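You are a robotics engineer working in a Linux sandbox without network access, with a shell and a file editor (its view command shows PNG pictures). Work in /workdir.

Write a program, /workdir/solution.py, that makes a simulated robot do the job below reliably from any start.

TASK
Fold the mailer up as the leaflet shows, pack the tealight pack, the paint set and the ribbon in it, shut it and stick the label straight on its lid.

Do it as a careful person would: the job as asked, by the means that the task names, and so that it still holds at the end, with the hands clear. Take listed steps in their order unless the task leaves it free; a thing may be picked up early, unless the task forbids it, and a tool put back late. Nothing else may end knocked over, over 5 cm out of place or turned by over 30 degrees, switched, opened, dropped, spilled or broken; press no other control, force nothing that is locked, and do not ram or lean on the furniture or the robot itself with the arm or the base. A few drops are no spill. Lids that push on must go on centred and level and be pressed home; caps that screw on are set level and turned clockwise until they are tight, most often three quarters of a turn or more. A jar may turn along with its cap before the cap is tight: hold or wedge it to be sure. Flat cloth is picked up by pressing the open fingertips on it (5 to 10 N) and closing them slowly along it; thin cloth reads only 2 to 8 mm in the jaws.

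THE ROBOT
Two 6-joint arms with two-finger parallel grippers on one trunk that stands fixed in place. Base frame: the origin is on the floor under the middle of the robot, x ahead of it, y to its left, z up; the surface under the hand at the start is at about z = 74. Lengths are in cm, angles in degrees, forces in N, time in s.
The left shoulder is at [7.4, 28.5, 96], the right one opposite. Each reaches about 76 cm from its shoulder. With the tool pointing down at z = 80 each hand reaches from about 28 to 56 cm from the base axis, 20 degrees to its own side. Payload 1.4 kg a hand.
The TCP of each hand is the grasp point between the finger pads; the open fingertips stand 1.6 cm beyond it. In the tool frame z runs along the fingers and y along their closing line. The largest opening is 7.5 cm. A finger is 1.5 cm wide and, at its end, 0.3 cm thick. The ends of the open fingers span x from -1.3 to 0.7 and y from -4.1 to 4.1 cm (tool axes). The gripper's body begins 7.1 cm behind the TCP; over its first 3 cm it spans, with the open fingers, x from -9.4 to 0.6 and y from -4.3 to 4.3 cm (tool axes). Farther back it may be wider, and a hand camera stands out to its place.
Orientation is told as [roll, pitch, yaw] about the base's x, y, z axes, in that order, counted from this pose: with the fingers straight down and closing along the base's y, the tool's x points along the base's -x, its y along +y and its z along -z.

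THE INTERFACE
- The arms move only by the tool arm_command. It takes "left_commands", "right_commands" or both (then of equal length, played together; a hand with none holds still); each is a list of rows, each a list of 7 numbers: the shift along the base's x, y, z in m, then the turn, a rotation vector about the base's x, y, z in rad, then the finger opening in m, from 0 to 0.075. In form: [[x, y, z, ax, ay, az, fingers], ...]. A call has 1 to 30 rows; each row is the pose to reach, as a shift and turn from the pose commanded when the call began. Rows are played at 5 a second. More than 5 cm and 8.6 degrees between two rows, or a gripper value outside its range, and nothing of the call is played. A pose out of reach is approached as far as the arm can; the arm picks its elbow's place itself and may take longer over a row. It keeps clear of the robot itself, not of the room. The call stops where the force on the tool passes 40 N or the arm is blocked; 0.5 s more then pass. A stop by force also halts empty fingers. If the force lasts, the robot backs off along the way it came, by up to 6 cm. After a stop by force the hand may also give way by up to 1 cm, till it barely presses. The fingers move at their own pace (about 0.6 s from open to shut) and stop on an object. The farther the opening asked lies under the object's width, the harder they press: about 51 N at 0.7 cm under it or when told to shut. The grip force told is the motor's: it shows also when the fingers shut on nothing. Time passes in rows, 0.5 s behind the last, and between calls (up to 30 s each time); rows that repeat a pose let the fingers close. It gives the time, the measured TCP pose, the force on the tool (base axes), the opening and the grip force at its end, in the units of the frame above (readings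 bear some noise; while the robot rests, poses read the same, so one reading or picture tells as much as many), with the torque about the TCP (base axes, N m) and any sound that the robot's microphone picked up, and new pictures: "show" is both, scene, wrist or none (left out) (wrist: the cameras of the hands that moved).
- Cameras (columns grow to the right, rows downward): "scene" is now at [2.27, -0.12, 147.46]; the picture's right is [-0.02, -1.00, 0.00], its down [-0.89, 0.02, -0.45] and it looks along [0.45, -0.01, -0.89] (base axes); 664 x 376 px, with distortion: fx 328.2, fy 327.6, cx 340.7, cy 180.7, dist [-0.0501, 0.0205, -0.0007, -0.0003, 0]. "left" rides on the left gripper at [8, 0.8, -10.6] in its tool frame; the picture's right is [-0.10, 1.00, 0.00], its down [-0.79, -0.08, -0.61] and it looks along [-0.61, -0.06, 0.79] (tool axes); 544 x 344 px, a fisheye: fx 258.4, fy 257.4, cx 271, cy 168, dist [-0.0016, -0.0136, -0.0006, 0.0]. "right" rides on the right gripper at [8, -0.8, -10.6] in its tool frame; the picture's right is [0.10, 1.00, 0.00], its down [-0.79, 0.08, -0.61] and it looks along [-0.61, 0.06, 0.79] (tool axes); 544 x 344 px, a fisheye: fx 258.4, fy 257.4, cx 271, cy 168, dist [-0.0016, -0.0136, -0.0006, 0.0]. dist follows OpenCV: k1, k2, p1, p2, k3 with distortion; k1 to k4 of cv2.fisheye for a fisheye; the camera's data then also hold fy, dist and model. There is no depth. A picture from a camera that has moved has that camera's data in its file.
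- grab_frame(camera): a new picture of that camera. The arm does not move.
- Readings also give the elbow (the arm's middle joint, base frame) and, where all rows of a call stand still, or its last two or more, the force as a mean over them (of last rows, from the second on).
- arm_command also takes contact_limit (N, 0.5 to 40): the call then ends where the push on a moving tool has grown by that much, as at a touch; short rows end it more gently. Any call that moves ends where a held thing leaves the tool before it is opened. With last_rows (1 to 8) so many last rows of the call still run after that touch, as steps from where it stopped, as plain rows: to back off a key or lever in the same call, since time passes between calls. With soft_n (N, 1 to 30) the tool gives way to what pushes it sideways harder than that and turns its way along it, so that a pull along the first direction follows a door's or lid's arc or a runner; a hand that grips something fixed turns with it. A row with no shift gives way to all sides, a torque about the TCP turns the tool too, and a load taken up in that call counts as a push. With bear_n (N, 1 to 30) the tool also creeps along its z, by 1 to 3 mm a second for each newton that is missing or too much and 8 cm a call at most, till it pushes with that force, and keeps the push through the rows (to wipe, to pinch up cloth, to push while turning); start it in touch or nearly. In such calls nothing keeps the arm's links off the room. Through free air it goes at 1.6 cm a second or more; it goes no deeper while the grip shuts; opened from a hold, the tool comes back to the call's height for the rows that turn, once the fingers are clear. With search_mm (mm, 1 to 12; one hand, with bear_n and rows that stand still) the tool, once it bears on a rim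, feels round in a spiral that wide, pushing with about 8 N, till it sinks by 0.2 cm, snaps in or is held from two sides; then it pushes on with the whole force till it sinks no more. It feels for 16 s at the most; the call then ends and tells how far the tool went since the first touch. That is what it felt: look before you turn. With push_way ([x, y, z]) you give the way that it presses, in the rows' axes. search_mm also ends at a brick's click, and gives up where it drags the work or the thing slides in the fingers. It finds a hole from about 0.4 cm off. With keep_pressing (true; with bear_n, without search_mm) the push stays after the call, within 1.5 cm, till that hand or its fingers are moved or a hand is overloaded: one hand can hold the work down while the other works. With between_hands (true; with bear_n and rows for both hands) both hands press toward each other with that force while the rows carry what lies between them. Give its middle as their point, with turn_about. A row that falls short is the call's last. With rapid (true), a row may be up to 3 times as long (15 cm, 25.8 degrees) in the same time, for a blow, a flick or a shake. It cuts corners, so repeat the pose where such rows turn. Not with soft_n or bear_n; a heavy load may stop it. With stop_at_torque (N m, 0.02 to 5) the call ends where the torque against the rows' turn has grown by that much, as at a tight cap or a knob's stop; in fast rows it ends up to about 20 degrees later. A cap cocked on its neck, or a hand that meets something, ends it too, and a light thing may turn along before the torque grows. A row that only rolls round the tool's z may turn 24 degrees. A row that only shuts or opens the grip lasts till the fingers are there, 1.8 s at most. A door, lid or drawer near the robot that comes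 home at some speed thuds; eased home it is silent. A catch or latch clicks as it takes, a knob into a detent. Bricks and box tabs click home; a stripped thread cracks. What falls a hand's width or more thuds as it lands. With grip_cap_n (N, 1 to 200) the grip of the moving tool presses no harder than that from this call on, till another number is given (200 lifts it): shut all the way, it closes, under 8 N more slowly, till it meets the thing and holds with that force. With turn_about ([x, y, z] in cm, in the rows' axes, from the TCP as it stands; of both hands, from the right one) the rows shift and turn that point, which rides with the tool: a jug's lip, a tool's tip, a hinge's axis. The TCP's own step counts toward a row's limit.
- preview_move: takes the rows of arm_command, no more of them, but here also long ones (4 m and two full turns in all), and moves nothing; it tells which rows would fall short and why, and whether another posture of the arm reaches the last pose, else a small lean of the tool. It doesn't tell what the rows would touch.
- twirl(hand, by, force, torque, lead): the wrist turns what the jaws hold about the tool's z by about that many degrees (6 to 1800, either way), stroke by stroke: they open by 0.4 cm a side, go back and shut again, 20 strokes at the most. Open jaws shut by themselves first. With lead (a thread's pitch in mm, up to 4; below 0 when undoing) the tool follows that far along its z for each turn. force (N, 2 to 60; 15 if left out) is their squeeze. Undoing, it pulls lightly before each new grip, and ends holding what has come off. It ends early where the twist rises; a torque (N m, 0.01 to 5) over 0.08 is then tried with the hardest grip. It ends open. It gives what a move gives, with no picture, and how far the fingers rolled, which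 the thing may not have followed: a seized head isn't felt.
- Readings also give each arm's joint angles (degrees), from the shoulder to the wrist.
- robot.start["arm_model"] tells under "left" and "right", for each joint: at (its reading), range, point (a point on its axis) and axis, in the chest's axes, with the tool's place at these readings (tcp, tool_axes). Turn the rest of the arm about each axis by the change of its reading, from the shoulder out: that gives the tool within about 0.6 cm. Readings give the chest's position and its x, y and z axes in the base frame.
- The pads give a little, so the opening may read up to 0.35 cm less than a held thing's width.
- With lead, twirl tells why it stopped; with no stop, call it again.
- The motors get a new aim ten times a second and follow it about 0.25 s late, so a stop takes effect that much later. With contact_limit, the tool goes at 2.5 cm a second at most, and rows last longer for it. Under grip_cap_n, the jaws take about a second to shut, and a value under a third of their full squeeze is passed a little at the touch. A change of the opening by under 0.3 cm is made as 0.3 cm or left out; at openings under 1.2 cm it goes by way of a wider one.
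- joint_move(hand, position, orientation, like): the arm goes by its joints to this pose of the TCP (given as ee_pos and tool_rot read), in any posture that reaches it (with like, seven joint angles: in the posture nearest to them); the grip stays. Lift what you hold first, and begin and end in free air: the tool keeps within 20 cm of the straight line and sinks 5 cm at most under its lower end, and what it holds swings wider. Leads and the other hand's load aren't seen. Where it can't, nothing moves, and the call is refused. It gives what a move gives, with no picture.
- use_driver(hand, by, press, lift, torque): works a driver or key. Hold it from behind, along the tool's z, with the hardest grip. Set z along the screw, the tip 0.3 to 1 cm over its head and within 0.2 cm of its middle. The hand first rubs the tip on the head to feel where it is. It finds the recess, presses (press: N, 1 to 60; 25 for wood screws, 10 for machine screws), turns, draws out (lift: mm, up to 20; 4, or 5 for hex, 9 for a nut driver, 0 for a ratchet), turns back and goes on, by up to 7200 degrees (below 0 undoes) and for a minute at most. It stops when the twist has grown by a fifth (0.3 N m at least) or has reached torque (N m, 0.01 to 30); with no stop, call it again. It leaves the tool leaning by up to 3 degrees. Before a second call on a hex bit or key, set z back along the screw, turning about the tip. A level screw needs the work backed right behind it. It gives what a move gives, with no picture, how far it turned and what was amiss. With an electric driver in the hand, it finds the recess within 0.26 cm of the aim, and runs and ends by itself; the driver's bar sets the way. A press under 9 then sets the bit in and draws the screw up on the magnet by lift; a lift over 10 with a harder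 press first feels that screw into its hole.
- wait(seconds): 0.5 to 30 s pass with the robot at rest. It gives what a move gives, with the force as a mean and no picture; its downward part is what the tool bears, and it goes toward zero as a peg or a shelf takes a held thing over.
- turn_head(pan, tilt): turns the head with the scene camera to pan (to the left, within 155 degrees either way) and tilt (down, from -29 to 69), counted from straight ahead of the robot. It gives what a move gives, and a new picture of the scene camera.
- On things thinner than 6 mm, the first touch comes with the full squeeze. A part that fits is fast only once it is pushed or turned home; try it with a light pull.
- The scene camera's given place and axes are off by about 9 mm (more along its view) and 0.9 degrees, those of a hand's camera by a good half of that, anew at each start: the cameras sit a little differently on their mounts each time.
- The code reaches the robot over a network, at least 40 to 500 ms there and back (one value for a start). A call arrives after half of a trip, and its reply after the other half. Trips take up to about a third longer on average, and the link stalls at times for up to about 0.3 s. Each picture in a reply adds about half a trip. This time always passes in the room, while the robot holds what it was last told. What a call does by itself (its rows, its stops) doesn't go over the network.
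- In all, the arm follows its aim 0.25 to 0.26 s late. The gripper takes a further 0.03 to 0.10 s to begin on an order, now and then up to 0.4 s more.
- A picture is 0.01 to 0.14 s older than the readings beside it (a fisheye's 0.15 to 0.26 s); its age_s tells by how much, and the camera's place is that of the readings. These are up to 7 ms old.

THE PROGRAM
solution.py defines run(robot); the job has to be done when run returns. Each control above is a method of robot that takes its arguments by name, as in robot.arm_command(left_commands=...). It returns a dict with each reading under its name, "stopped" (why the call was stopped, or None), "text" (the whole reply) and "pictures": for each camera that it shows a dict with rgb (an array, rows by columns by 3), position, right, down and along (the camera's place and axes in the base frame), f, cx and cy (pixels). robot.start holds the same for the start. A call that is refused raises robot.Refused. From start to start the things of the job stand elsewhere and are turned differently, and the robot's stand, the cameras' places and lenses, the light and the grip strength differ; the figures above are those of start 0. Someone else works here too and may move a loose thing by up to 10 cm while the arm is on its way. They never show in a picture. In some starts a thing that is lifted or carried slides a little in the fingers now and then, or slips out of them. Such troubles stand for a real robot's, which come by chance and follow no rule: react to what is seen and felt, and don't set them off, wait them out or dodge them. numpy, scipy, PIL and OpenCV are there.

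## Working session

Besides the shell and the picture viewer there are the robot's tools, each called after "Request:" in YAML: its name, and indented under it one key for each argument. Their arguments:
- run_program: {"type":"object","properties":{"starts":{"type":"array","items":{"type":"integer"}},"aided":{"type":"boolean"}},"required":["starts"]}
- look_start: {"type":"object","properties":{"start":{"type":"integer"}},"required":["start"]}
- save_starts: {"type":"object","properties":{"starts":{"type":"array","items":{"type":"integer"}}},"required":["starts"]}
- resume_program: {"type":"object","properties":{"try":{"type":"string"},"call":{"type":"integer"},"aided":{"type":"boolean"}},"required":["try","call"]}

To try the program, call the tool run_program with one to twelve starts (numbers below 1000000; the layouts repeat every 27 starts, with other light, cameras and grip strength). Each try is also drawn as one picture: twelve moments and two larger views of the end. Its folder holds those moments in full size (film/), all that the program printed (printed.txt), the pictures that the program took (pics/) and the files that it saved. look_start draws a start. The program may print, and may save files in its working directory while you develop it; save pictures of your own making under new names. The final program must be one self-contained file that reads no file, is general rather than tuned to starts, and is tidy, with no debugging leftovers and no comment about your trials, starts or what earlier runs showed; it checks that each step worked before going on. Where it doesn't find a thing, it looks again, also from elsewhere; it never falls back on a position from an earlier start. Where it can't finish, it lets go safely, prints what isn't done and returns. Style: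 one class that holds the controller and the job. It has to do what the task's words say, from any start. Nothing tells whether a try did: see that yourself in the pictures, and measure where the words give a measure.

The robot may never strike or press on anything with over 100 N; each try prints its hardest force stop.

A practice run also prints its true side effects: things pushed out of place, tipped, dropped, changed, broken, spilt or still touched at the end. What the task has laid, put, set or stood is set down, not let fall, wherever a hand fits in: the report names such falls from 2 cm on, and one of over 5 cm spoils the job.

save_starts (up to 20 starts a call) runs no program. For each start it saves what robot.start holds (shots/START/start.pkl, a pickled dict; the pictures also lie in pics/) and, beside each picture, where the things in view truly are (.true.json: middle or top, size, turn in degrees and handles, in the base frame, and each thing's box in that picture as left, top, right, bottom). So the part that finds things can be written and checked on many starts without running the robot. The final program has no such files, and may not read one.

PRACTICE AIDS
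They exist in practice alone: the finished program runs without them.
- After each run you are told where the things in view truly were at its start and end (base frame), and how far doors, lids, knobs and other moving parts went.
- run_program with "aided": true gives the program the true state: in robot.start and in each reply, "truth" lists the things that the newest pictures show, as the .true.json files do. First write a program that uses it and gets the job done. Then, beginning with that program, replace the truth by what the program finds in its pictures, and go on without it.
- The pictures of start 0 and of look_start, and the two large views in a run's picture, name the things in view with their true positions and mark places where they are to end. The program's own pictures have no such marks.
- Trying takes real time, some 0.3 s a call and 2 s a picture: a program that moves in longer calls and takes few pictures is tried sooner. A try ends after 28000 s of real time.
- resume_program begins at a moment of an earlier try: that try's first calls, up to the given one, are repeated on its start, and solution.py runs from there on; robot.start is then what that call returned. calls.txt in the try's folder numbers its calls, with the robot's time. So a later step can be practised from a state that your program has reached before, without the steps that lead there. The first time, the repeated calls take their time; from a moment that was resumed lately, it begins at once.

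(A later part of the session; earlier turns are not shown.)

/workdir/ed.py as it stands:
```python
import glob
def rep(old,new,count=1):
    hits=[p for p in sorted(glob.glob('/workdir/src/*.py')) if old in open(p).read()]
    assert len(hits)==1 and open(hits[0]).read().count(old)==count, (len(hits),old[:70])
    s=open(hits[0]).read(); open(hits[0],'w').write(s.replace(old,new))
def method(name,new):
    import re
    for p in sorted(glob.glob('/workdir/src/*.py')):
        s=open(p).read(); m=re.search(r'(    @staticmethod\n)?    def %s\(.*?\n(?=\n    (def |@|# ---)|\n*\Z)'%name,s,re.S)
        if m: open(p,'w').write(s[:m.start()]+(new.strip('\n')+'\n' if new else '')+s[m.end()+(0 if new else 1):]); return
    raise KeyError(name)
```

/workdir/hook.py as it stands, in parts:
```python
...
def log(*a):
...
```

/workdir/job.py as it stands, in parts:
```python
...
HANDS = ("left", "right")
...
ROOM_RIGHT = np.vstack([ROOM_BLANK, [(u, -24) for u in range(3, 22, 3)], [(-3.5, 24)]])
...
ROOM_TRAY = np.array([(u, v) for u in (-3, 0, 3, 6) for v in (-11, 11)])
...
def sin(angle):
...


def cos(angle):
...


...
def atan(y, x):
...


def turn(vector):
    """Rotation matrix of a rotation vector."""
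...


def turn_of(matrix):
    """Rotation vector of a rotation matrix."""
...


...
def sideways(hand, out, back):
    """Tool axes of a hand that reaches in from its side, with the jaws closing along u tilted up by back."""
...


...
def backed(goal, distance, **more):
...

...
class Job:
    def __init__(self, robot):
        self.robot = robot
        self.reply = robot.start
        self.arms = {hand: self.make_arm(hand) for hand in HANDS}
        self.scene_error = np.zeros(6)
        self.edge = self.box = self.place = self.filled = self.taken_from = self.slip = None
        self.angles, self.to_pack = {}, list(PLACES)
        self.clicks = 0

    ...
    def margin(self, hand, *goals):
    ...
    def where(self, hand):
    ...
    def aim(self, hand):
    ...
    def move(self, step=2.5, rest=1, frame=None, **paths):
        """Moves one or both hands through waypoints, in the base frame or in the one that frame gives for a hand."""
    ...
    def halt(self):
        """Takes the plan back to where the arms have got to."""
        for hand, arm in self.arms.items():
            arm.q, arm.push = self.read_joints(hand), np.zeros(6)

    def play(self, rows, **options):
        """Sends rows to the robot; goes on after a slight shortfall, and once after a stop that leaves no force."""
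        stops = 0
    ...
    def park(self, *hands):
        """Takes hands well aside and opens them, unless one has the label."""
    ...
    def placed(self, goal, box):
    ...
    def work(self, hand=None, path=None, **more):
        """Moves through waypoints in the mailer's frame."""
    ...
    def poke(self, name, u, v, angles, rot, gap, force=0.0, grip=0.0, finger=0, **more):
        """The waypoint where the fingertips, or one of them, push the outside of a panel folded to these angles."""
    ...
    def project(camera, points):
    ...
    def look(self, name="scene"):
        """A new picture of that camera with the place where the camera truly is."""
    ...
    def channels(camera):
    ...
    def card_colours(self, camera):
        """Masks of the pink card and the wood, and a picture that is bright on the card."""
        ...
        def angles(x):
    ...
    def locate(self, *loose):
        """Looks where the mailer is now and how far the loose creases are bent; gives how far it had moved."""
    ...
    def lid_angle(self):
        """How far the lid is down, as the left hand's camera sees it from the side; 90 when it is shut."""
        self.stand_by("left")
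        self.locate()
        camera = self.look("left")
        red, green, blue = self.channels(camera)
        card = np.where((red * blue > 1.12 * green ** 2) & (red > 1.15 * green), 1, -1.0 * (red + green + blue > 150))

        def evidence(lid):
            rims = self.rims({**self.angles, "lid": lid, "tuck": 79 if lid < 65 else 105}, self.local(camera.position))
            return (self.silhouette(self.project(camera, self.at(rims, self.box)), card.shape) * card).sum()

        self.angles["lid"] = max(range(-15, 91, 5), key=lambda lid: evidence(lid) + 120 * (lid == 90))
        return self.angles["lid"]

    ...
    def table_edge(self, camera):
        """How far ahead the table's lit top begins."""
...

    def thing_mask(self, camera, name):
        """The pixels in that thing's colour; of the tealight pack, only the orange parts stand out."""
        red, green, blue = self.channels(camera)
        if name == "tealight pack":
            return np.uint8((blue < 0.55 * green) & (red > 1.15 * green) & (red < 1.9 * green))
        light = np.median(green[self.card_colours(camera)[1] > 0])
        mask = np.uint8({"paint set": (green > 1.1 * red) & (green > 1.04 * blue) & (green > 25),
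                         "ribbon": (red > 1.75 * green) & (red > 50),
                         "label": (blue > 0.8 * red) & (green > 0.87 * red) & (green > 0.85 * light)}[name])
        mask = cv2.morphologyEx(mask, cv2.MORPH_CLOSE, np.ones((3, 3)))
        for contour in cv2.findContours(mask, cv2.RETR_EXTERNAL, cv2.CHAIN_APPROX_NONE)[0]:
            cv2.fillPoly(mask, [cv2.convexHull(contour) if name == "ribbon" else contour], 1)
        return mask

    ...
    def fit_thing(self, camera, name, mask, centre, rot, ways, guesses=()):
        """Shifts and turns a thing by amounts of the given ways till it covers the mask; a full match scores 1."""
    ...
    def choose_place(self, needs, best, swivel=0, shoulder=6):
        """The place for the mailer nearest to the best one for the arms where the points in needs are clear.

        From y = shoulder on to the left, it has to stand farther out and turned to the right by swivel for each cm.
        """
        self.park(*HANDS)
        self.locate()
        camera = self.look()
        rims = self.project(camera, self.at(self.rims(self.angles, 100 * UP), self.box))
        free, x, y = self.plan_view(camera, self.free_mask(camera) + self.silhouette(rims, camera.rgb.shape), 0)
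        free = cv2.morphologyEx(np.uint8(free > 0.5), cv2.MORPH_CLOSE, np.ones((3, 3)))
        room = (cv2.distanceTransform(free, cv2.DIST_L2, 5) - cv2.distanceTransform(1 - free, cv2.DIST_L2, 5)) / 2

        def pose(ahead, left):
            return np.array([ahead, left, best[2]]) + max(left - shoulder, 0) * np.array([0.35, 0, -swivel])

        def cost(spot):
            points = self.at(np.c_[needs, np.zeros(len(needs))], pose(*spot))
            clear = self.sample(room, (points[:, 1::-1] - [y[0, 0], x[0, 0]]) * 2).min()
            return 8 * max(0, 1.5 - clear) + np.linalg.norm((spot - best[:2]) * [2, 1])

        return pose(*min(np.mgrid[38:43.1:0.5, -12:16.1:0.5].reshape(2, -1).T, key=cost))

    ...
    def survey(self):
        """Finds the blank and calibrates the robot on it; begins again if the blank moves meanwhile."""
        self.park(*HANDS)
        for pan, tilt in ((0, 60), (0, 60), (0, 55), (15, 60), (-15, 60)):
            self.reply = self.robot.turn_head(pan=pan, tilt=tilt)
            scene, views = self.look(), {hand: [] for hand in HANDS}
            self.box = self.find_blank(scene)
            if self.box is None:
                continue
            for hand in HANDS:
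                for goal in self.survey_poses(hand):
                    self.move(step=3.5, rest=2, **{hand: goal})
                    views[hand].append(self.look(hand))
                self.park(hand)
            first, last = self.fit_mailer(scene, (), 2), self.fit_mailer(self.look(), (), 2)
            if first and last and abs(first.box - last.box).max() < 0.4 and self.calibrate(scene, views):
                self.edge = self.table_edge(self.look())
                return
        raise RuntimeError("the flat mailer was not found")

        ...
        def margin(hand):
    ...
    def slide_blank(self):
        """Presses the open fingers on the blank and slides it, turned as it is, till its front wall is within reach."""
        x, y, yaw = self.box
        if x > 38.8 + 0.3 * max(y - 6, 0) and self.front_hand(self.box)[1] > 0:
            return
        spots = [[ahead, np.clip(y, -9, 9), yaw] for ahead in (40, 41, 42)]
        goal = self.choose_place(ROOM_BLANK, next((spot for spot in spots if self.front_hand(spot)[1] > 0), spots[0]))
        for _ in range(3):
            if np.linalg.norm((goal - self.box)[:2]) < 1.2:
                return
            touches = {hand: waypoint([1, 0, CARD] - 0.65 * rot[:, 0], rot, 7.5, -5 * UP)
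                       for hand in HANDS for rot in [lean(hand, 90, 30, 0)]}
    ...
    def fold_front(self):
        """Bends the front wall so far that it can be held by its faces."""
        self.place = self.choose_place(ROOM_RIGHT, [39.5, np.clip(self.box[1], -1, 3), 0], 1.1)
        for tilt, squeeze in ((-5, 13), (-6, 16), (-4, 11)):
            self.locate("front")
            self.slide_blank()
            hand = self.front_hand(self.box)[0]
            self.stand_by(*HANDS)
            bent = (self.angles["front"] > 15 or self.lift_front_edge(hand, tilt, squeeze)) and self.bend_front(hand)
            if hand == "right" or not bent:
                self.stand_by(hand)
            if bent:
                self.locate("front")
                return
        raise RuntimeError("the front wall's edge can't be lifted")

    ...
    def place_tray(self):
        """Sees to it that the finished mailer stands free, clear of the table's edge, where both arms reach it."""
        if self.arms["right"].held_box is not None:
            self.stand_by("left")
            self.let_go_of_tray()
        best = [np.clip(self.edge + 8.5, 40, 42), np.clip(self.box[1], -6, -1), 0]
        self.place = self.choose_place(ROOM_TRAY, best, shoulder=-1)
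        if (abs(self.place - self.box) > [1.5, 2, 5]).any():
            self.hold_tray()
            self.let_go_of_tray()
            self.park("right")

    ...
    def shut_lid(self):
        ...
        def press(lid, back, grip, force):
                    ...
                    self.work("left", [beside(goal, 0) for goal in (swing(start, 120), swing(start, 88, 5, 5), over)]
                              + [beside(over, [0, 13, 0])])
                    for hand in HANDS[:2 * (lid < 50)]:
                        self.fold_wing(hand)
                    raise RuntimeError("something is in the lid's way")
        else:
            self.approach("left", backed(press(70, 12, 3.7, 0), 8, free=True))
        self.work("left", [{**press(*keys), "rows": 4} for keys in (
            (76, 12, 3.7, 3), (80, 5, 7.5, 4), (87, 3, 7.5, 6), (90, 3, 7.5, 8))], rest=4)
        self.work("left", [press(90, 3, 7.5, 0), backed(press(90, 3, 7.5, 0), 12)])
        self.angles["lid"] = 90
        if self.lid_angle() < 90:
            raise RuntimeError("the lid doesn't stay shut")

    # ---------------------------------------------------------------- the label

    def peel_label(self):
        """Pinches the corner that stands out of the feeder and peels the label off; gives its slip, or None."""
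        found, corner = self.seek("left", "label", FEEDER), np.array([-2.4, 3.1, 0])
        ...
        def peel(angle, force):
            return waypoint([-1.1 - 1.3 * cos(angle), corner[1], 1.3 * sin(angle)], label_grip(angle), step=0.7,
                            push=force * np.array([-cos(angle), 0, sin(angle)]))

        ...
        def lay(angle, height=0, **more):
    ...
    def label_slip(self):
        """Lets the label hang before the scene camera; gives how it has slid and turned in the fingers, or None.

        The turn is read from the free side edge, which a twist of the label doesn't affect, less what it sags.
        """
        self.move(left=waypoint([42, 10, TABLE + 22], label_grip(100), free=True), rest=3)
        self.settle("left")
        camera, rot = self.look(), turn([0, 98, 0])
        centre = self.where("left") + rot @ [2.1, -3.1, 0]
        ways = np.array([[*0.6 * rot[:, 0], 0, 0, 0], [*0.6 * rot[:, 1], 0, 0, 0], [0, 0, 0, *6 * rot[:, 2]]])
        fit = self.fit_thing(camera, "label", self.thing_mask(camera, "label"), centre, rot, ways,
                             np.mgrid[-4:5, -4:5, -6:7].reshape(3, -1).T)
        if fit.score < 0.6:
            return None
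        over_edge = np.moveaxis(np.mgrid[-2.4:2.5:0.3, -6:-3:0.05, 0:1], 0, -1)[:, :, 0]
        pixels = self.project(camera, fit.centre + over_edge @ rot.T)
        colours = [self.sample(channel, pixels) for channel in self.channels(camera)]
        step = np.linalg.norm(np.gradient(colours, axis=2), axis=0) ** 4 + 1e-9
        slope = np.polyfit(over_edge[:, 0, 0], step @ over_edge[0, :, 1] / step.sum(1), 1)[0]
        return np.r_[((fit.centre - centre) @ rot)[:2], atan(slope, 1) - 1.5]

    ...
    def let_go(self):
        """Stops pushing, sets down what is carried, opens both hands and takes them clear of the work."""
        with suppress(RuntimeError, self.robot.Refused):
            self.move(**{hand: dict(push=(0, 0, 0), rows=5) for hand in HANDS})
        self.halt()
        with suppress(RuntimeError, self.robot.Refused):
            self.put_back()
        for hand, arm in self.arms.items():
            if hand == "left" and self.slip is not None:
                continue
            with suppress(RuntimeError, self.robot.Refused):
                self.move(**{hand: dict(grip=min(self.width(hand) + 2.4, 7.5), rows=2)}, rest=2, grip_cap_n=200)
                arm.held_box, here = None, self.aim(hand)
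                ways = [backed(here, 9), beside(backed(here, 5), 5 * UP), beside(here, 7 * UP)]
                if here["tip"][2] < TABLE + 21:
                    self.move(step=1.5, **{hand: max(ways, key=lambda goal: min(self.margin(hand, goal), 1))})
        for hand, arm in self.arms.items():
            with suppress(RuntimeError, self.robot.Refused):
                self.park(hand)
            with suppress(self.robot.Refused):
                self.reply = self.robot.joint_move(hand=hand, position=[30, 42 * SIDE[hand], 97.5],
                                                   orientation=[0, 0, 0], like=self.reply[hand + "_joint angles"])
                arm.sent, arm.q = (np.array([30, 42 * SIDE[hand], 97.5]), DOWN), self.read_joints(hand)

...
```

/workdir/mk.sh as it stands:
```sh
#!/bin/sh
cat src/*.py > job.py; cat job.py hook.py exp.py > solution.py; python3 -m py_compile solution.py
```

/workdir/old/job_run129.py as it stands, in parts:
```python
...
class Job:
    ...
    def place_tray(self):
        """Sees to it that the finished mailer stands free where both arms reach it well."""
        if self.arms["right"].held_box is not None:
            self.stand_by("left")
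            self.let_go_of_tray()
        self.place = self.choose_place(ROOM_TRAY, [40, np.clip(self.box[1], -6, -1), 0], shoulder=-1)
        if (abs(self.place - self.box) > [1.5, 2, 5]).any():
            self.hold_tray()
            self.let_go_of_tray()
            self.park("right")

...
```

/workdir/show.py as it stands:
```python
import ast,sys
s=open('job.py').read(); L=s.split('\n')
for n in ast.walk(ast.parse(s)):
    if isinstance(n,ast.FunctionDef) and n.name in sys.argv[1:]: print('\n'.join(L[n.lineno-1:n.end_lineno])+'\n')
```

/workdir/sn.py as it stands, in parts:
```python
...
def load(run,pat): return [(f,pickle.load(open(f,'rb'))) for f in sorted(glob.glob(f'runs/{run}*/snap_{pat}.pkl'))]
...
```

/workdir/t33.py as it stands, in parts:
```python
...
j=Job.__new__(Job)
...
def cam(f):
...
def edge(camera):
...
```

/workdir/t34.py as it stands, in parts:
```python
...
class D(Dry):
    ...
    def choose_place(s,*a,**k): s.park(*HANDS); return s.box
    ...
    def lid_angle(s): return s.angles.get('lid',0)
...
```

```bash
cd /workdir && for d in runs/126_start{143,146,147,148,150,152,156,157,158,160}; do awk '/^== label/{p=1} p' $d/log.txt | grep -B7 -m1 'label_slip' | grep -o 'L\[[^]]*\]F\[[^]]*\]g[0-9.]*' | head -7 | tail -5 | sed 's/L\[[^,]*,[^,]*,/z/; s/\]F/F/; s/g.*//' | tr '\n' ' '; grep -h '    slip' $d/log.txt | cut -c10-32; done; cat > t36.py <<'E'
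from t33 import cam,j,np,glob,Image
from job import *
def slip(run):
    F=sorted(glob.glob(f'runs/{run}/pics/*.png')); k=max(i for i,f in enumerate(F) if 'left' in f); return F[k+1]
for f in ['runs/130_start175/pics/799_scene.png']+[slip(d[5:]) for d in sorted(glob.glob('runs/1[23][09]_start1[6-9]*')) if d[-3:] not in('175','179','181')]:
    c=cam(f); rot=turn([0,98,0]); centre=np.array([42,10,96])+rot@[2.1,-3.1,0]
    ways=np.array([[*0.6*rot[:,0],0,0,0],[*0.6*rot[:,1],0,0,0],[0,0,0,*6*rot[:,2]]])
    r,g,b=j.channels(c); light=np.median(g[j.card_colours(c)[1]>0]); o=''
    for th in (.85,.6):
        m=np.uint8((b>.8*r)&(g>.87*r)&(g>th*light)); m=cv2.morphologyEx(m,cv2.MORPH_CLOSE,np.ones((3,3)))
        fit=j.fit_thing(c,'label',m,centre,rot,ways,np.mgrid[-4:5,-4:5,-6:7].reshape(3,-1).T)
        o+=' %.2f %s %.0f'%(fit.score,((fit.centre-centre)@rot)[:2].round(1),turn_of(rot.T@fit.rot)[2])
    p=j.project(c,fit.centre).astype(int); print(f[9:17],o,'g/light %.2f b/r %.2f'%(g[p[1],p[0]]/light,b[p[1],p[0]]/r[p[1],p[0]]))
E
sed -i 's/^out={}/if __name__!="__main__": raise_=1\nout={}/; s/^for d in sorted(glob.glob(.runs\/1\[012\]\*_start\*.)):/for d in sorted(glob.glob("runs\/1[012]*_start*"))*(__name__=="__main__"):/' t33.py; timeout 500 python t36.py
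```

```text
z8.8F[0,-1,-1] z8.9F[0,1,0] z9.0F[1,2,-4] z9.0F[1,1,-4] z19.7F[1,1,1] [ 1.    0.02 -1.37] [(a
z8.4F[0,-1,-4] z8.4F[0,-1,-3] z8.5F[1,0,-4] z8.5F[1,-1,-9] z19.2F[1,1,0] [0.31 0.03 2.94] [(arra
z8.3F[-2,0,-3] z8.3F[0,0,-3] z8.4F[1,1,-4] z8.6F[2,2,-4] z19.4F[1,1,0] [ 0.51 -0.12 -1.57] [(a
z7.7F[0,1,1] z8.2F[-1,0,-2] z9.2F[-2,0,1] z9.8F[0,0,1] z19.5F[1,0,0] [ 0.18 -0.39  2.43] [(a
z7.7F[-1,0,0] z8.0F[-1,1,-1] z8.6F[-1,-1,-1] z10.0F[-2,-1,1] z19.3F[2,0,-1] [ 0.8   0.14 -1.06] [(a
z8.4F[-1,0,-2] z8.5F[0,-2,-5] z8.5F[1,0,-6] z8.6F[3,1,-6] z19.2F[1,2,0] [-0.49 -0.24 -0.02] [(a
z8.8F[0,-1,-1] z9.0F[0,1,-2] z9.1F[0,1,-3] z9.3F[2,2,-3] z19.3F[1,2,1] [0.85 0.72 0.82] [(arra
z8.2F[0,1,-2] z9.0F[0,0,0] z9.6F[2,0,0] z10.1F[0,0,0] z19.5F[1,2,0] [-0.21  0.12 -1.96] [(a
z8.3F[0,-2,0] z8.5F[-2,0,-1] z9.4F[-1,0,0] z10.0F[0,0,0] z19.5F[1,1,1] [ 0.01  0.19 -1.41] [(a
z8.3F[0,0,-2] z8.3F[1,0,-5] z8.3F[1,0,-6] z10.5F[0,1,-1] z19.8F[0,1,0] [ 0.05 -0.19 -1.34] [(a
start175  0.38 [3.5 0.1] 17 0.75 [3.5 0.5] 20 g/light 0.85 b/r 0.88
start162  0.81 [ 1.3 -0.5] 1 0.84 [ 1.2 -0.5] 3 g/light 1.02 b/r 0.89
start163  0.83 [ 0.4 -0.9] 1 0.85 [ 0.3 -1. ] 1 g/light 1.07 b/r 0.90
start164  0.79 [-1.1 -0.8] 3 0.80 [-1.1 -0.8] 3 g/light 1.17 b/r 0.91
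start165  0.63 [-2.2  0. ] 4 0.65 [-2.1  0.1] 2 g/light 1.01 b/r 0.91
start166  0.84 [0.6 1.3] 1 0.86 [0.6 1. ] 3 g/light 1.11 b/r 0.87
start167  0.77 [1.2 0.9] 7 0.78 [1.2 0.6] 6 g/light 1.04 b/r 0.87
start168  0.78 [-2.3  0.8] 5 0.80 [-2.3  0.8] 3 g/light 1.06 b/r 0.93
start169  0.78 [1.8 1.6] 1 0.79 [1.8 1.6] 2 g/light 1.15 b/r 0.87
start170  0.79 [-1.5 -0.8] 1 0.82 [-1.6 -0.9] 2 g/light 1.06 b/r 0.90
start171  0.78 [-1.5  0.7] 1 0.80 [-1.5  0.9] 0 g/light 1.03 b/r 0.90
start172  0.80 [-1.5  0.9] 1 0.81 [-1.4  0.4] 1 g/light 1.20 b/r 0.87
start173  0.72 [-0.9 -0.6] -1 0.75 [-0.9 -0.6] -1 g/light 0.99 b/r 0.87
start174  0.90 [1.3 0.8] 1 0.91 [1.3 0.9] 0 g/light 1.06 b/r 0.96
start176  0.71 [-1.3  0.7] -4 0.80 [-1.3  1. ] -2 g/light 0.98 b/r 0.87
start177  0.83 [-0.6  0.2] 0 0.85 [-0.7  0.4] 1 g/light 1.04 b/r 0.91
start178  0.83 [1.6 0.2] 1 0.84 [1.4 0.1] 3 g/light 1.05 b/r 0.90
start180  0.79 [ 0.7 -0.4] -2 0.84 [ 0.7 -0.4] -2 g/light 0.97 b/r 0.89
start188  0.88 [0.2 0.6] -0 0.90 [0.2 0.6] -0 g/light 1.13 b/r 1.01
start194  0.75 [-0.5  0.6] -2 0.81 [-0.5  0.7] -3 g/light 1.02 b/r 0.93
```

```bash
cd /workdir && PYTHONPATH=. python - <<'E'
from ed import *
# working place
rep("self.edge = self.box = self.place = self.filled","self.nearest = self.box = self.place = self.filled")
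rep("self.edge = self.table_edge(self.look())","self.nearest = min(self.table_edge(self.look()) + 10, 42)")
rep('''stands free, clear of the table's edge, where both arms reach it."""''','''stands free where both arms reach it well."""''')
rep('''        best = [np.clip(self.edge + 8.5, 40, 42), np.clip(self.box[1], -6, -1), 0]
        self.place = self.choose_place(ROOM_TRAY, best, shoulder=-1)
''','''        self.place = self.choose_place(ROOM_TRAY, [40, np.clip(self.box[1], -6, -1), 0], shoulder=-1)
''')
rep('''        From y = shoulder on to the left, it has to stand farther out and turned to the right by swivel for each cm.
        """
        self.park(*HANDS)
''','''        It keeps back from the table's edge. From y = shoulder on to the left, it has to stand farther out and turned
        to the right by swivel for each cm.
        """
        best = np.r_[max(best[0], self.nearest), best[1:]]
        self.park(*HANDS)
''')
rep('''        self.place = self.choose_place(ROOM_RIGHT, [39.5, np.clip(self.box[1], -1, 3), 0], 1.1)
''','''        yaw = -3 * max(self.nearest - 39.5, 0)
        self.place = self.choose_place(ROOM_RIGHT, [39.5, np.clip(self.box[1], -1, 3), yaw], 1.1)
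''')
rep("if x > 38.8 + 0.3 * max(y - 6, 0) and","if x > max(38.8 + 0.3 * max(y - 6, 0), self.nearest - 1.5) and")
# letting go
rep('''        """Stops pushing, sets down what is carried, opens both hands and takes them clear of the work."""
        with suppress(RuntimeError, self.robot.Refused):
''','''        """Stops pushing, sets down what is carried, opens both hands and takes them clear of the work.

        A hand that holds the mailer opens last, once it has brought it back to where it was meant to be.
        """
        holds = {hand: self.aim(hand) for hand, arm in self.arms.items() if arm.held_box is not None}
        with suppress(RuntimeError, self.robot.Refused):
''')
rep('''        for hand, arm in self.arms.items():
            if hand == "left" and self.slip is not None:
                continue
            with suppress(RuntimeError, self.robot.Refused):
''','''        for hand, arm in sorted(self.arms.items(), key=lambda item: item[0] in holds):
            if hand == "left" and self.slip is not None:
                continue
            if hand in holds:
                with suppress(RuntimeError, self.robot.Refused):
                    self.move(step=1.2, rest=2, **{hand: dict(tip=holds[hand]["tip"], rot=holds[hand]["rot"])})
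            with suppress(RuntimeError, self.robot.Refused):
''')
# lid
rep('''(90, 3, 7.5, 8))], rest=4)
        self.work("left", [press(90, 3, 7.5, 0), backed(press(90, 3, 7.5, 0), 12)])
        self.angles["lid"] = 90
        if self.lid_angle() < 90:
''','''(90, 3, 7.5, 8))], rest=4)
        for force in (12, 16, 20, None):
            home = self.where("left")[2] < self.aim("left")["tip"][2] + 0.4
            if home or not force:
                break
            self.work("left", {**press(90, 3, 7.5, force), "rows": 4}, rest=4)
        self.work("left", [press(90, 3, 7.5, 0), backed(press(90, 3, 7.5, 0), 12)])
        self.angles["lid"] = 90
        if self.lid_angle() < 90 or not home:
''')
# label
rep('def thing_mask(self, camera, name):','def thing_mask(self, camera, name, white=0.85):')
rep('(green > 0.85 * light)}[name])','(green > white * light)}[name])')
rep('''self.thing_mask(camera, "label"), centre, rot, ways,
                             np.mgrid[-4:5, -4:5, -6:7].reshape(3, -1).T)
        if fit.score < 0.6:''','''self.thing_mask(camera, "label", 0.6), centre, rot, ways,
                             np.mgrid[-4:5, -4:5, -6:7].reshape(3, -1).T)
        if fit.score < 0.45:''')
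rep("fit.centre + over_edge @ rot.T)","fit.centre + over_edge @ fit.rot.T)")
rep("atan(slope, 1) - 1.5]","turn_of(rot.T @ fit.rot)[2] - atan(slope, 1) - 1.5]")
rep('''                            push=force * np.array([-cos(angle), 0, sin(angle)]))''','''                            push=force * np.array([-min(cos(angle), 1 / force), 0, sin(angle)]))''')
rep('''        self.locate()
        for dip in (30, 34, 38):
            if self.margin("left", self.placed(lay(11), self.box)) > 0.3:
                break
''','''        self.locate()
        for dip in (30, 34, 38, 42):
            if self.margin("left", self.placed(lay(11), self.box - [0, 0, slip[2]])) > 0.3:
                break
''')
E
./mk.sh; python show.py aim turn_of; python - <<'E'
# sign of the edge slope: the free side edge of a label turned by +10 degrees, in the unturned frame
from job import *
R=turn([0,0,10]); a,b=R@[-2,-4.5,0],R@[2,-4.5,0]; print('slope angle for +10:',atan(b[1]-a[1],b[0]-a[0]), turn_of(R))
from t34 import *
j=D([40,0,0]); g=j.poke("lid",19.93,0,{"back":90,"lid":90},sideways("left",35,3),0.2,8,7.5,-1); print(g['tip'])
E
```

```text
def turn_of(matrix):
    """Rotation vector of a rotation matrix."""
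    return Rotation.from_matrix(matrix).as_rotvec(degrees=True)

    def aim(self, hand):
        arm = self.arms[hand]
        return waypoint(*self.true_pose(arm, arm.q), arm.grip)

slope angle for +10: 10.00000000000001 [ 0.  0. 10.]
[-6.12486076e+00 -1.88094737e-16  6.45874016e+00]
```

```bash
cd /workdir && PYTHONPATH=. python - <<'E'
from ed import *
rep("[2] - atan(slope, 1) - 1.5]","[2] + atan(slope, 1) - 1.5]")
rep("push=force * np.array([-min(cos(angle), 1 / force), 0, sin(angle)]))","push=[-1, 0, force * sin(angle)])")
E
: > exp.py; ./mk.sh; awk 'length>120' job.py | wc -l; python show.py waypoint; python -c "import solution"; python - <<'E'
import glob,pickle,numpy as np
from job import *
# old and new slip angle on the logged pictures
for d in sorted(glob.glob('runs/126_start*')):
    f=sorted(glob.glob(d+'/snap_*label_slip_scene.pkl'))
    if not f: continue
    p=pickle.load(open(f[0],'rb'))
    class J(Job):
        def __init__(s): pass
        def move(s,**k): pass
        def settle(s,h): pass
        def look(s): return p['camera']
        def where(s,h): return np.array([42,10,96.])
    old=[l for l in open(d+'/log.txt') if '    slip' in l][0][9:].split(']')[0]
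    print(d[-3:],J().label_slip().round(1),old,end=' | ')
E
```

```text
0
def waypoint(tip, rot, grip=0.0, push=(0, 0, 0), **more):
    return dict(tip=np.asarray(tip, float), rot=rot, grip=grip, push=push, **more)

143 [ 1.   0.3 -1.5] [ 1.    0.02 -1.37 | 146 [0.3 0.  2.9] [0.31 0.03 2.94 | 147 [ 0.5  0.  -1.6] [ 0.51 -0.12 -1.57 | 148 [ 0.1 -0.4  2.5] [ 0.18 -0.39  2.43 | 150 [ 0.6  0.2 -1.1] [ 0.8   0.14 -1.06 | 152 [-0.3 -0.1  0.2] [-0.49 -0.24 -0.02 | 156 [0.5 0.7 0.8] [0.85 0.72 0.82 | 157 [-0.3  0.4 -2. ] [-0.21  0.12 -1.96 | 158 [-0.4 -0.  -1.4] [ 0.01  0.19 -1.41 | 160 [ 0.1  0.1 -0.9] [ 0.05 -0.19 -1.34 | 
```

Request:
run_program:
  starts: [175,179,181,194]
  aided: true

```text
start 175: the program ran to its end; ended at 1033 s after 951 calls; force stops 0; side effects: none; picture: runs/131_start175/film.png
truly, at the start (base frame, cm): mailer middle [46.1, -4.3, 74.1], turned -62.0 degrees; tealight pack middle [59.0, -33.1, 75.9], turned -121.0 degrees; mailer inside top [46.4, -4.1, 74.3], turned -62.0 degrees; paint set middle [66.4, -38.2, 75.9], turned -128.0 degrees; ribbon middle [73.8, -43.3, 75.8], turned -125.0 degrees; label middle [54.5, 36.0, 81.5], turned -90.0 degrees; mailer left front ear middle [32.8, 2.2, 74.1], turned to -0.0 degrees (shut 90.0, open 0.0); mailer left inner wall middle [36.6, 13.3, 74.1], turned to 0.0 degrees (shut 90.0, open 0.0); mailer left wall top middle [38.3, 10.2, 74.1], turned to 0.0 degrees (shut 90.0, open 0.0); mailer left outer wall middle [39.9, 7.2, 74.1], turned to -0.0 degrees (shut 90.0, open 0.0); mailer front wall middle [38.3, -8.4, 74.1], turned to 0.0 degrees (shut 90.0, open 0.0); mailer left back ear middle [48.0, 10.4, 74.1], turned to 0.0 degrees (shut 90.0, open 0.0); mailer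 back wall middle [53.8, -0.1, 74.1], turned to -0.0 degrees (shut 90.0, open 0.0); mailer left lid wing middle [56.3, 13.7, 74.1], turned to 0.0 degrees (shut 90.0, open 0.0); mailer right front ear middle [44.1, -19.0, 74.1], turned to -0.0 degrees (shut 90.0, open 0.0); mailer right outer wall middle [52.2, -15.7, 74.1], turned to -0.0 degrees (shut 90.0, open 0.0)
truly, at the end (base frame, cm): label middle [40.7, -1.2, 80.4], turned -90.0 degrees; label feeder middle [59.5, 36.0, 77.7], turned -90.0 degrees; mailer right wall top middle [40.2, -10.7, 80.5], turned to 89.0 degrees (shut 90.0, open 0.0); mailer left wall top middle [40.4, 8.4, 80.5], turned to 90.2 degrees (shut 90.0, open 0.0); mailer right outer wall middle [40.2, -11.0, 77.3], turned to 89.6 degrees (shut 90.0, open 0.0); mailer right inner wall middle [40.2, -10.3, 77.4], turned to 90.4 degrees (shut 90.0, open 0.0); mailer left outer wall middle [40.4, 8.7, 77.3], turned to 89.6 degrees (shut 90.0, open 0.0); mailer left inner wall middle [40.4, 8.0, 77.4], turned to 89.2 degrees (shut 90.0, open 0.0); project board middle [66.4, -38.2, 74.4], turned -124.0 degrees
truly, parts that move: mailer left front ear turns from 90 (shut) to 0 (open) degrees: -0 at the start, -0.5 to 172 on the way, 89.5 at the end; mailer left inner wall turns from 90 (shut) to 0 (open) degrees: 0 at the start, 0 to 104.1 on the way, 89.2 at the end; mailer left wall top turns from 90 (shut) to 0 (open) degrees: 0 at the start, 0 to 97.8 on the way, 90.2 at the end; mailer left outer wall turns from 90 (shut) to 0 (open) degrees: -0 at the start, -0 to 90.4 on the way, 89.6 at the end; mailer front wall turns from 90 (shut) to 0 (open) degrees: 0 at the start, 0 to 116.3 on the way, 89.2 at the end; mailer left back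 ear turns from 90 (shut) to 0 (open) degrees: 0 at the start, -37.4 to 171.9 on the way, 89.5 at the end; mailer back wall turns from 90 (shut) to 0 (open) degrees: -0 at the start, -0.2 to 161.3 on the way, 91.1 at the end; mailer left lid wing turns from 90 (shut) to 0 (open) degrees: 0 at the start, 0 to 172 on the way, 92.6 at the end

start 179: the program ran to its end; ended at 832 s after 779 calls; force stops 0; side effects: none; picture: runs/131_start179/film.png
truly, at the start (base frame, cm): mailer middle [44.5, -2.9, 74.1], turned -84.0 degrees; tealight pack middle [48.4, -34.4, 75.9], turned -59.0 degrees; mailer inside top [44.9, -2.8, 74.3], turned -84.0 degrees; paint set middle [56.3, -30.2, 75.9], turned -66.0 degrees; ribbon middle [64.2, -25.9, 75.8], turned -62.0 degrees; label middle [54.5, 41.0, 81.5], turned -90.0 degrees; mailer left front ear middle [34.5, 8.1, 74.1], turned to -0.0 degrees (shut 90.0, open 0.0); mailer front wall middle [35.7, -3.8, 74.1], turned to 0.0 degrees (shut 90.0, open 0.0); mailer left outer wall middle [43.0, 10.0, 74.1], turned to -0.0 degrees (shut 90.0, open 0.0); mailer left wall top middle [42.7, 13.5, 74.1], turned to 0.0 degrees (shut 90.0, open 0.0); mailer left inner wall middle [42.3, 16.9, 74.1], turned to 0.0 degrees (shut 90.0, open 0.0); mailer right front ear middle [37.2, -15.8, 74.1], turned to -0.0 degrees (shut 90.0, open 0.0); mailer left back ear middle [51.8, 10.0, 74.1], turned to 0.0 degrees (shut 90.0, open 0.0); mailer back wall middle [53.2, -1.9, 74.1], turned to -0.0 degrees (shut 90.0, open 0.0); mailer right outer wall middle [45.9, -15.8, 74.1], turned to -0.0 degrees (shut 90.0, open 0.0); mailer right wall top middle [46.3, -19.3, 74.1], turned to 0.0 degrees (shut 90.0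, open 0.0)
truly, at the end (base frame, cm): label middle [41.2, -2.1, 80.4], turned -91.0 degrees; label feeder middle [59.5, 41.0, 77.7], turned -90.0 degrees; mailer right wall top middle [41.0, -11.6, 80.5], turned to 89.4 degrees (shut 90.0, open 0.0); project board middle [56.4, -30.3, 74.4], turned -62.0 degrees; mailer right outer wall middle [41.0, -11.9, 77.3], turned to 89.6 degrees (shut 90.0, open 0.0); mailer right inner wall middle [41.0, -11.2, 77.4], turned to 89.9 degrees (shut 90.0, open 0.0); mailer left wall top middle [41.3, 7.4, 80.5], turned to 90.4 degrees (shut 90.0, open 0.0); mailer left outer wall middle [41.3, 7.8, 77.3], turned to 89.6 degrees (shut 90.0, open 0.0); mailer left inner wall middle [41.3, 7.1, 77.3], turned to 89.0 degrees (shut 90.0, open 0.0); mailer lid middle [41.2, -2.1, 80.2], turned to 91.2 degrees (shut 90.0, open 0.0); mailer front wall middle [35.4, -2.0, 77.3], turned to 89.2 degrees (shut 90.0, open 0.0)
truly, parts that move: mailer left front ear turns from 90 (shut) to 0 (open) degrees: -0 at the start, -0.5 to 169.3 on the way, 89.5 at the end; mailer front wall turns from 90 (shut) to 0 (open) degrees: 0 at the start, 0 to 115.8 on the way, 89.2 at the end; mailer left outer wall turns from 90 (shut) to 0 (open) degrees: -0 at the start, -0 to 90.2 on the way, 89.6 at the end; mailer left wall top turns from 90 (shut) to 0 (open) degrees: 0 at the start, 0 to 98 on the way, 90.4 at the end; mailer left inner wall turns from 90 (shut) to 0 (open) degrees: 0 at the start, 0 to 108.4 on the way, 89 at the end; mailer right front ear turns from 90 (shut) to 0 (open) degrees: -0 at the start, -0 to 170.9 on the way, 89.5 at the end; mailer left back ear turns from 90 (shut) to 0 (open) degrees: 0 at the start,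 -36 to 171.9 on the way, 89.5 at the end; mailer back wall turns from 90 (shut) to 0 (open) degrees: -0 at the start, -0.2 to 160.8 on the way, 91.2 at the end

start 181: the program ran to its end; ended at 863 s after 868 calls; force stops 0; side effects: none; picture: runs/131_start181/film.png
truly, at the start (base frame, cm): mailer middle [32.4, -11.7, 74.1], turned -71.0 degrees; tealight pack middle [30.7, -48.8, 75.9], turned -56.0 degrees; mailer inside top [32.8, -11.6, 74.3], turned -71.0 degrees; paint set middle [38.4, -44.1, 75.9], turned -63.0 degrees; ribbon middle [46.1, -39.4, 75.8], turned -59.0 degrees; label middle [39.2, 31.0, 81.5], turned -88.0 degrees; mailer left outer wall middle [28.1, 0.5, 74.1], turned to -0.0 degrees (shut 90.0, open 0.0); mailer left wall top middle [26.9, 3.8, 74.1], turned to 0.0 degrees (shut 90.0, open 0.0); mailer left front ear middle [20.2, -3.3, 74.1], turned to -0.0 degrees (shut 90.0, open 0.0); mailer left inner wall middle [25.8, 7.0, 74.1], turned to 0.0 degrees (shut 90.0, open 0.0); project board middle [38.4, -44.1, 74.4], turned -59.0 degrees; mailer left back ear middle [36.6, 2.4, 74.1], turned to 0.0 degrees (shut 90.0, open 0.0); mailer front wall middle [24.1, -14.7, 74.1], turned to 0.0 degrees (shut 90.0, open 0.0); mailer right inner wall middle [39.0, -30.5, 74.1], turned to 0.0 degrees (shut 90.0, open 0.0); mailer right front ear middle [28.2, -25.9, 74.1], turned to -0.0 degrees (shut 90.0, open 0.0); mailer right wall top middle [37.9, -27.3, 74.1], turned to 0.0 degrees (shut 90.0, open 0.0)
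truly, at the end (base frame, cm): mailer middle [38.3, -5.6, 74.1], turned -90.0 degrees; tealight pack middle [38.8, -0.6, 75.3], turned 0.0 degrees; mailer inside top [38.7, -5.6, 74.3], turned -90.0 degrees; paint set middle [38.4, -11.5, 75.3], turned 0.0 degrees; ribbon middle [38.3, -6.4, 75.2], turned -45.0 degrees; label middle [39.2, 31.0, 81.5], turned -88.0 degrees; project board middle [38.4, -44.1, 74.4], turned -59.0 degrees; label feeder middle [44.2, 31.2, 77.7], turned -88.0 degrees; mailer right lid wing middle [44.1, -16.6, 86.0], turned to -2.6 degrees (shut 90.0, open 0.0); mailer right wall top middle [38.3, -15.2, 80.5], turned to 89.0 degrees (shut 90.0, open 0.0); mailer right front ear middle [35.2, -15.2, 77.1], turned to 89.5 degrees (shut 90.0, open 0.0); mailer right outer wall middle [38.4, -15.5, 77.3], turned to 89.6 degrees (shut 90.0, open 0.0); mailer right inner wall middle [38.3, -14.8, 77.4], turned to 90.4 degrees (shut 90.0, open 0.0); mailer right back ear middle [41.4, -15.1, 77.1], turned to 89.5 degrees (shut 90.0, open 0.0); mailer tuck flap middle [44.2, -5.6, 94.2], turned to -0.9 degrees (shut 90.0, open 0.0); yellow t-shirt middle [56.7, -62.9, 77.4], its own corners (two of the hem, then the upper outer ends) [[66.4, -59.7, 74.3], [57.1, -59.4, 74.1], [49.8, -55.7, 74.4], [60.1, -72.5, 74.1]], the middle of its top edge [47.2, -67.0, 75.1], 23% lying open
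truly, parts that move: mailer left outer wall turns from 90 (shut) to 0 (open) degrees: -0 at the start, -0 to 90.4 on the way, 89.6 at the end; mailer left wall top turns from 90 (shut) to 0 (open) degrees: 0 at the start, -0.9 to 97.8 on the way, 91 at the end; mailer left front ear turns from 90 (shut) to 0 (open) degrees: -0 at the start, -0.6 to 172 on the way, 89.5 at the end; mailer left inner wall turns from 90 (shut) to 0 (open) degrees: 0 at the start, -0.6 to 111.1 on the way, 88.4 at the end; mailer left back ear turns from 90 (shut) to 0 (open) degrees: 0 at the start, -41.9 to 167 on the way, 89.5 at the end; mailer front wall turns from 90 (shut) to 0 (open) degrees: 0 at the start, 0 to 118 on the way, 90.7 at the end; mailer right inner wall turns from 90 (shut) to 0 (open) degrees: 0 at the start, 0 to 110.9 on the way, 90.4 at the end; mailer right front ear turns from 90 (shut) to 0 (open) degrees: -0 at the start, -0 to 170 on the way, 89.5 at the end
Trying to fold the left wing in: it doesn't stay bent.
Trying to fold the left wing in: it doesn't stay bent.
Trying to fold the left wing in: it doesn't stay bent.

start 194: the program ran to its end; ended at 952 s after 768 calls; force stops 0; side effects: none; picture: runs/131_start194/film.png
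truly, at the start (base frame, cm): mailer middle [42.6, -3.6, 74.1], turned -86.0 degrees; tealight pack middle [42.2, -40.5, 75.9], turned -73.0 degrees; mailer inside top [43.0, -3.6, 74.3], turned -86.0 degrees; paint set middle [50.9, -38.3, 75.9], turned -80.0 degrees; ribbon middle [59.6, -36.1, 75.8], turned -76.0 degrees; label middle [54.5, 31.0, 81.5], turned -90.0 degrees; mailer left inner wall middle [41.0, 16.3, 74.1], turned to 0.0 degrees (shut 90.0, open 0.0); label feeder middle [59.5, 31.0, 77.7], turned -90.0 degrees; mailer left wall top middle [41.3, 12.8, 74.1], turned to 0.0 degrees (shut 90.0, open 0.0); mailer left front ear middle [33.0, 7.7, 74.1], turned to -0.0 degrees (shut 90.0, open 0.0); mailer left outer wall middle [41.6, 9.4, 74.1], turned to -0.0 degrees (shut 90.0, open 0.0); project board middle [50.9, -38.3, 74.4], turned -76.0 degrees; mailer left back ear middle [50.3, 9.0, 74.1], turned to 0.0 degrees (shut 90.0, open 0.0)
truly, at the end (base frame, cm): mailer middle [41.6, -4.0, 74.1], turned -92.0 degrees; label middle [42.1, -4.0, 80.4], turned -92.0 degrees; project board middle [50.9, -38.3, 74.4], turned -76.0 degrees; mailer right wall top middle [41.2, -13.6, 80.5], turned to 90.1 degrees (shut 90.0, open 0.0); mailer right outer wall middle [41.2, -13.9, 77.3], turned to 89.6 degrees (shut 90.0, open 0.0); mailer right inner wall middle [41.2, -13.2, 77.4], turned to 89.3 degrees (shut 90.0, open 0.0); label feeder middle [59.5, 31.0, 77.7], turned -90.0 degrees; mailer right lid wing middle [41.3, -12.6, 77.9], turned to 93.4 degrees (shut 90.0, open 0.0); mailer left wall top middle [42.0, 5.5, 80.4], turned to 90.9 degrees (shut 90.0, open 0.0); mailer left outer wall middle [42.0, 5.8, 77.3], turned to 89.6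 degrees (shut 90.0, open 0.0); mailer lid middle [41.6, -4.1, 80.2], turned to 91.2 degrees (shut 90.0, open 0.0); mailer left inner wall middle [42.0, 5.1, 77.3], turned to 88.4 degrees (shut 90.0, open 0.0); mailer front wall middle [35.9, -3.8, 77.3], turned to 89.2 degrees (shut 90.0, open 0.0); mailer left lid wing middle [42.0, 4.5, 77.9], turned to 94.0 degrees (shut 90.0, open 0.0)
truly, parts that move: mailer left inner wall turns from 90 (shut) to 0 (open) degrees: 0 at the start, 0 to 110.5 on the way, 88.4 at the end; mailer left wall top turns from 90 (shut) to 0 (open) degrees: 0 at the start, 0 to 98.7 on the way, 90.9 at the end; mailer left front ear turns from 90 (shut) to 0 (open) degrees: -0 at the start, -0.6 to 170.7 on the way, 89.5 at the end; mailer left outer wall turns from 90 (shut) to 0 (open) degrees: -0 at the start, -0 to 90.4 on the way, 89.6 at the end; mailer left back ear turns from 90 (shut) to 0 (open) degrees: 0 at the start, -40.4 to 171.7 on the way, 89.5 at the end; mailer right inner wall turns from 90 (shut) to 0 (open) degrees: 0 at the start, 0 to 111 on the way, 89.3 at the end; mailer right wall top turns from 90 (shut) to 0 (open) degrees: 0 at the start, 0 to 97.7 on the way, 90.1 at the end; mailer right front ear turns from 90 (shut) to 0 (open) degrees: -0 at the start, -0 to 170.1 on the way, 89.5 at the end
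```

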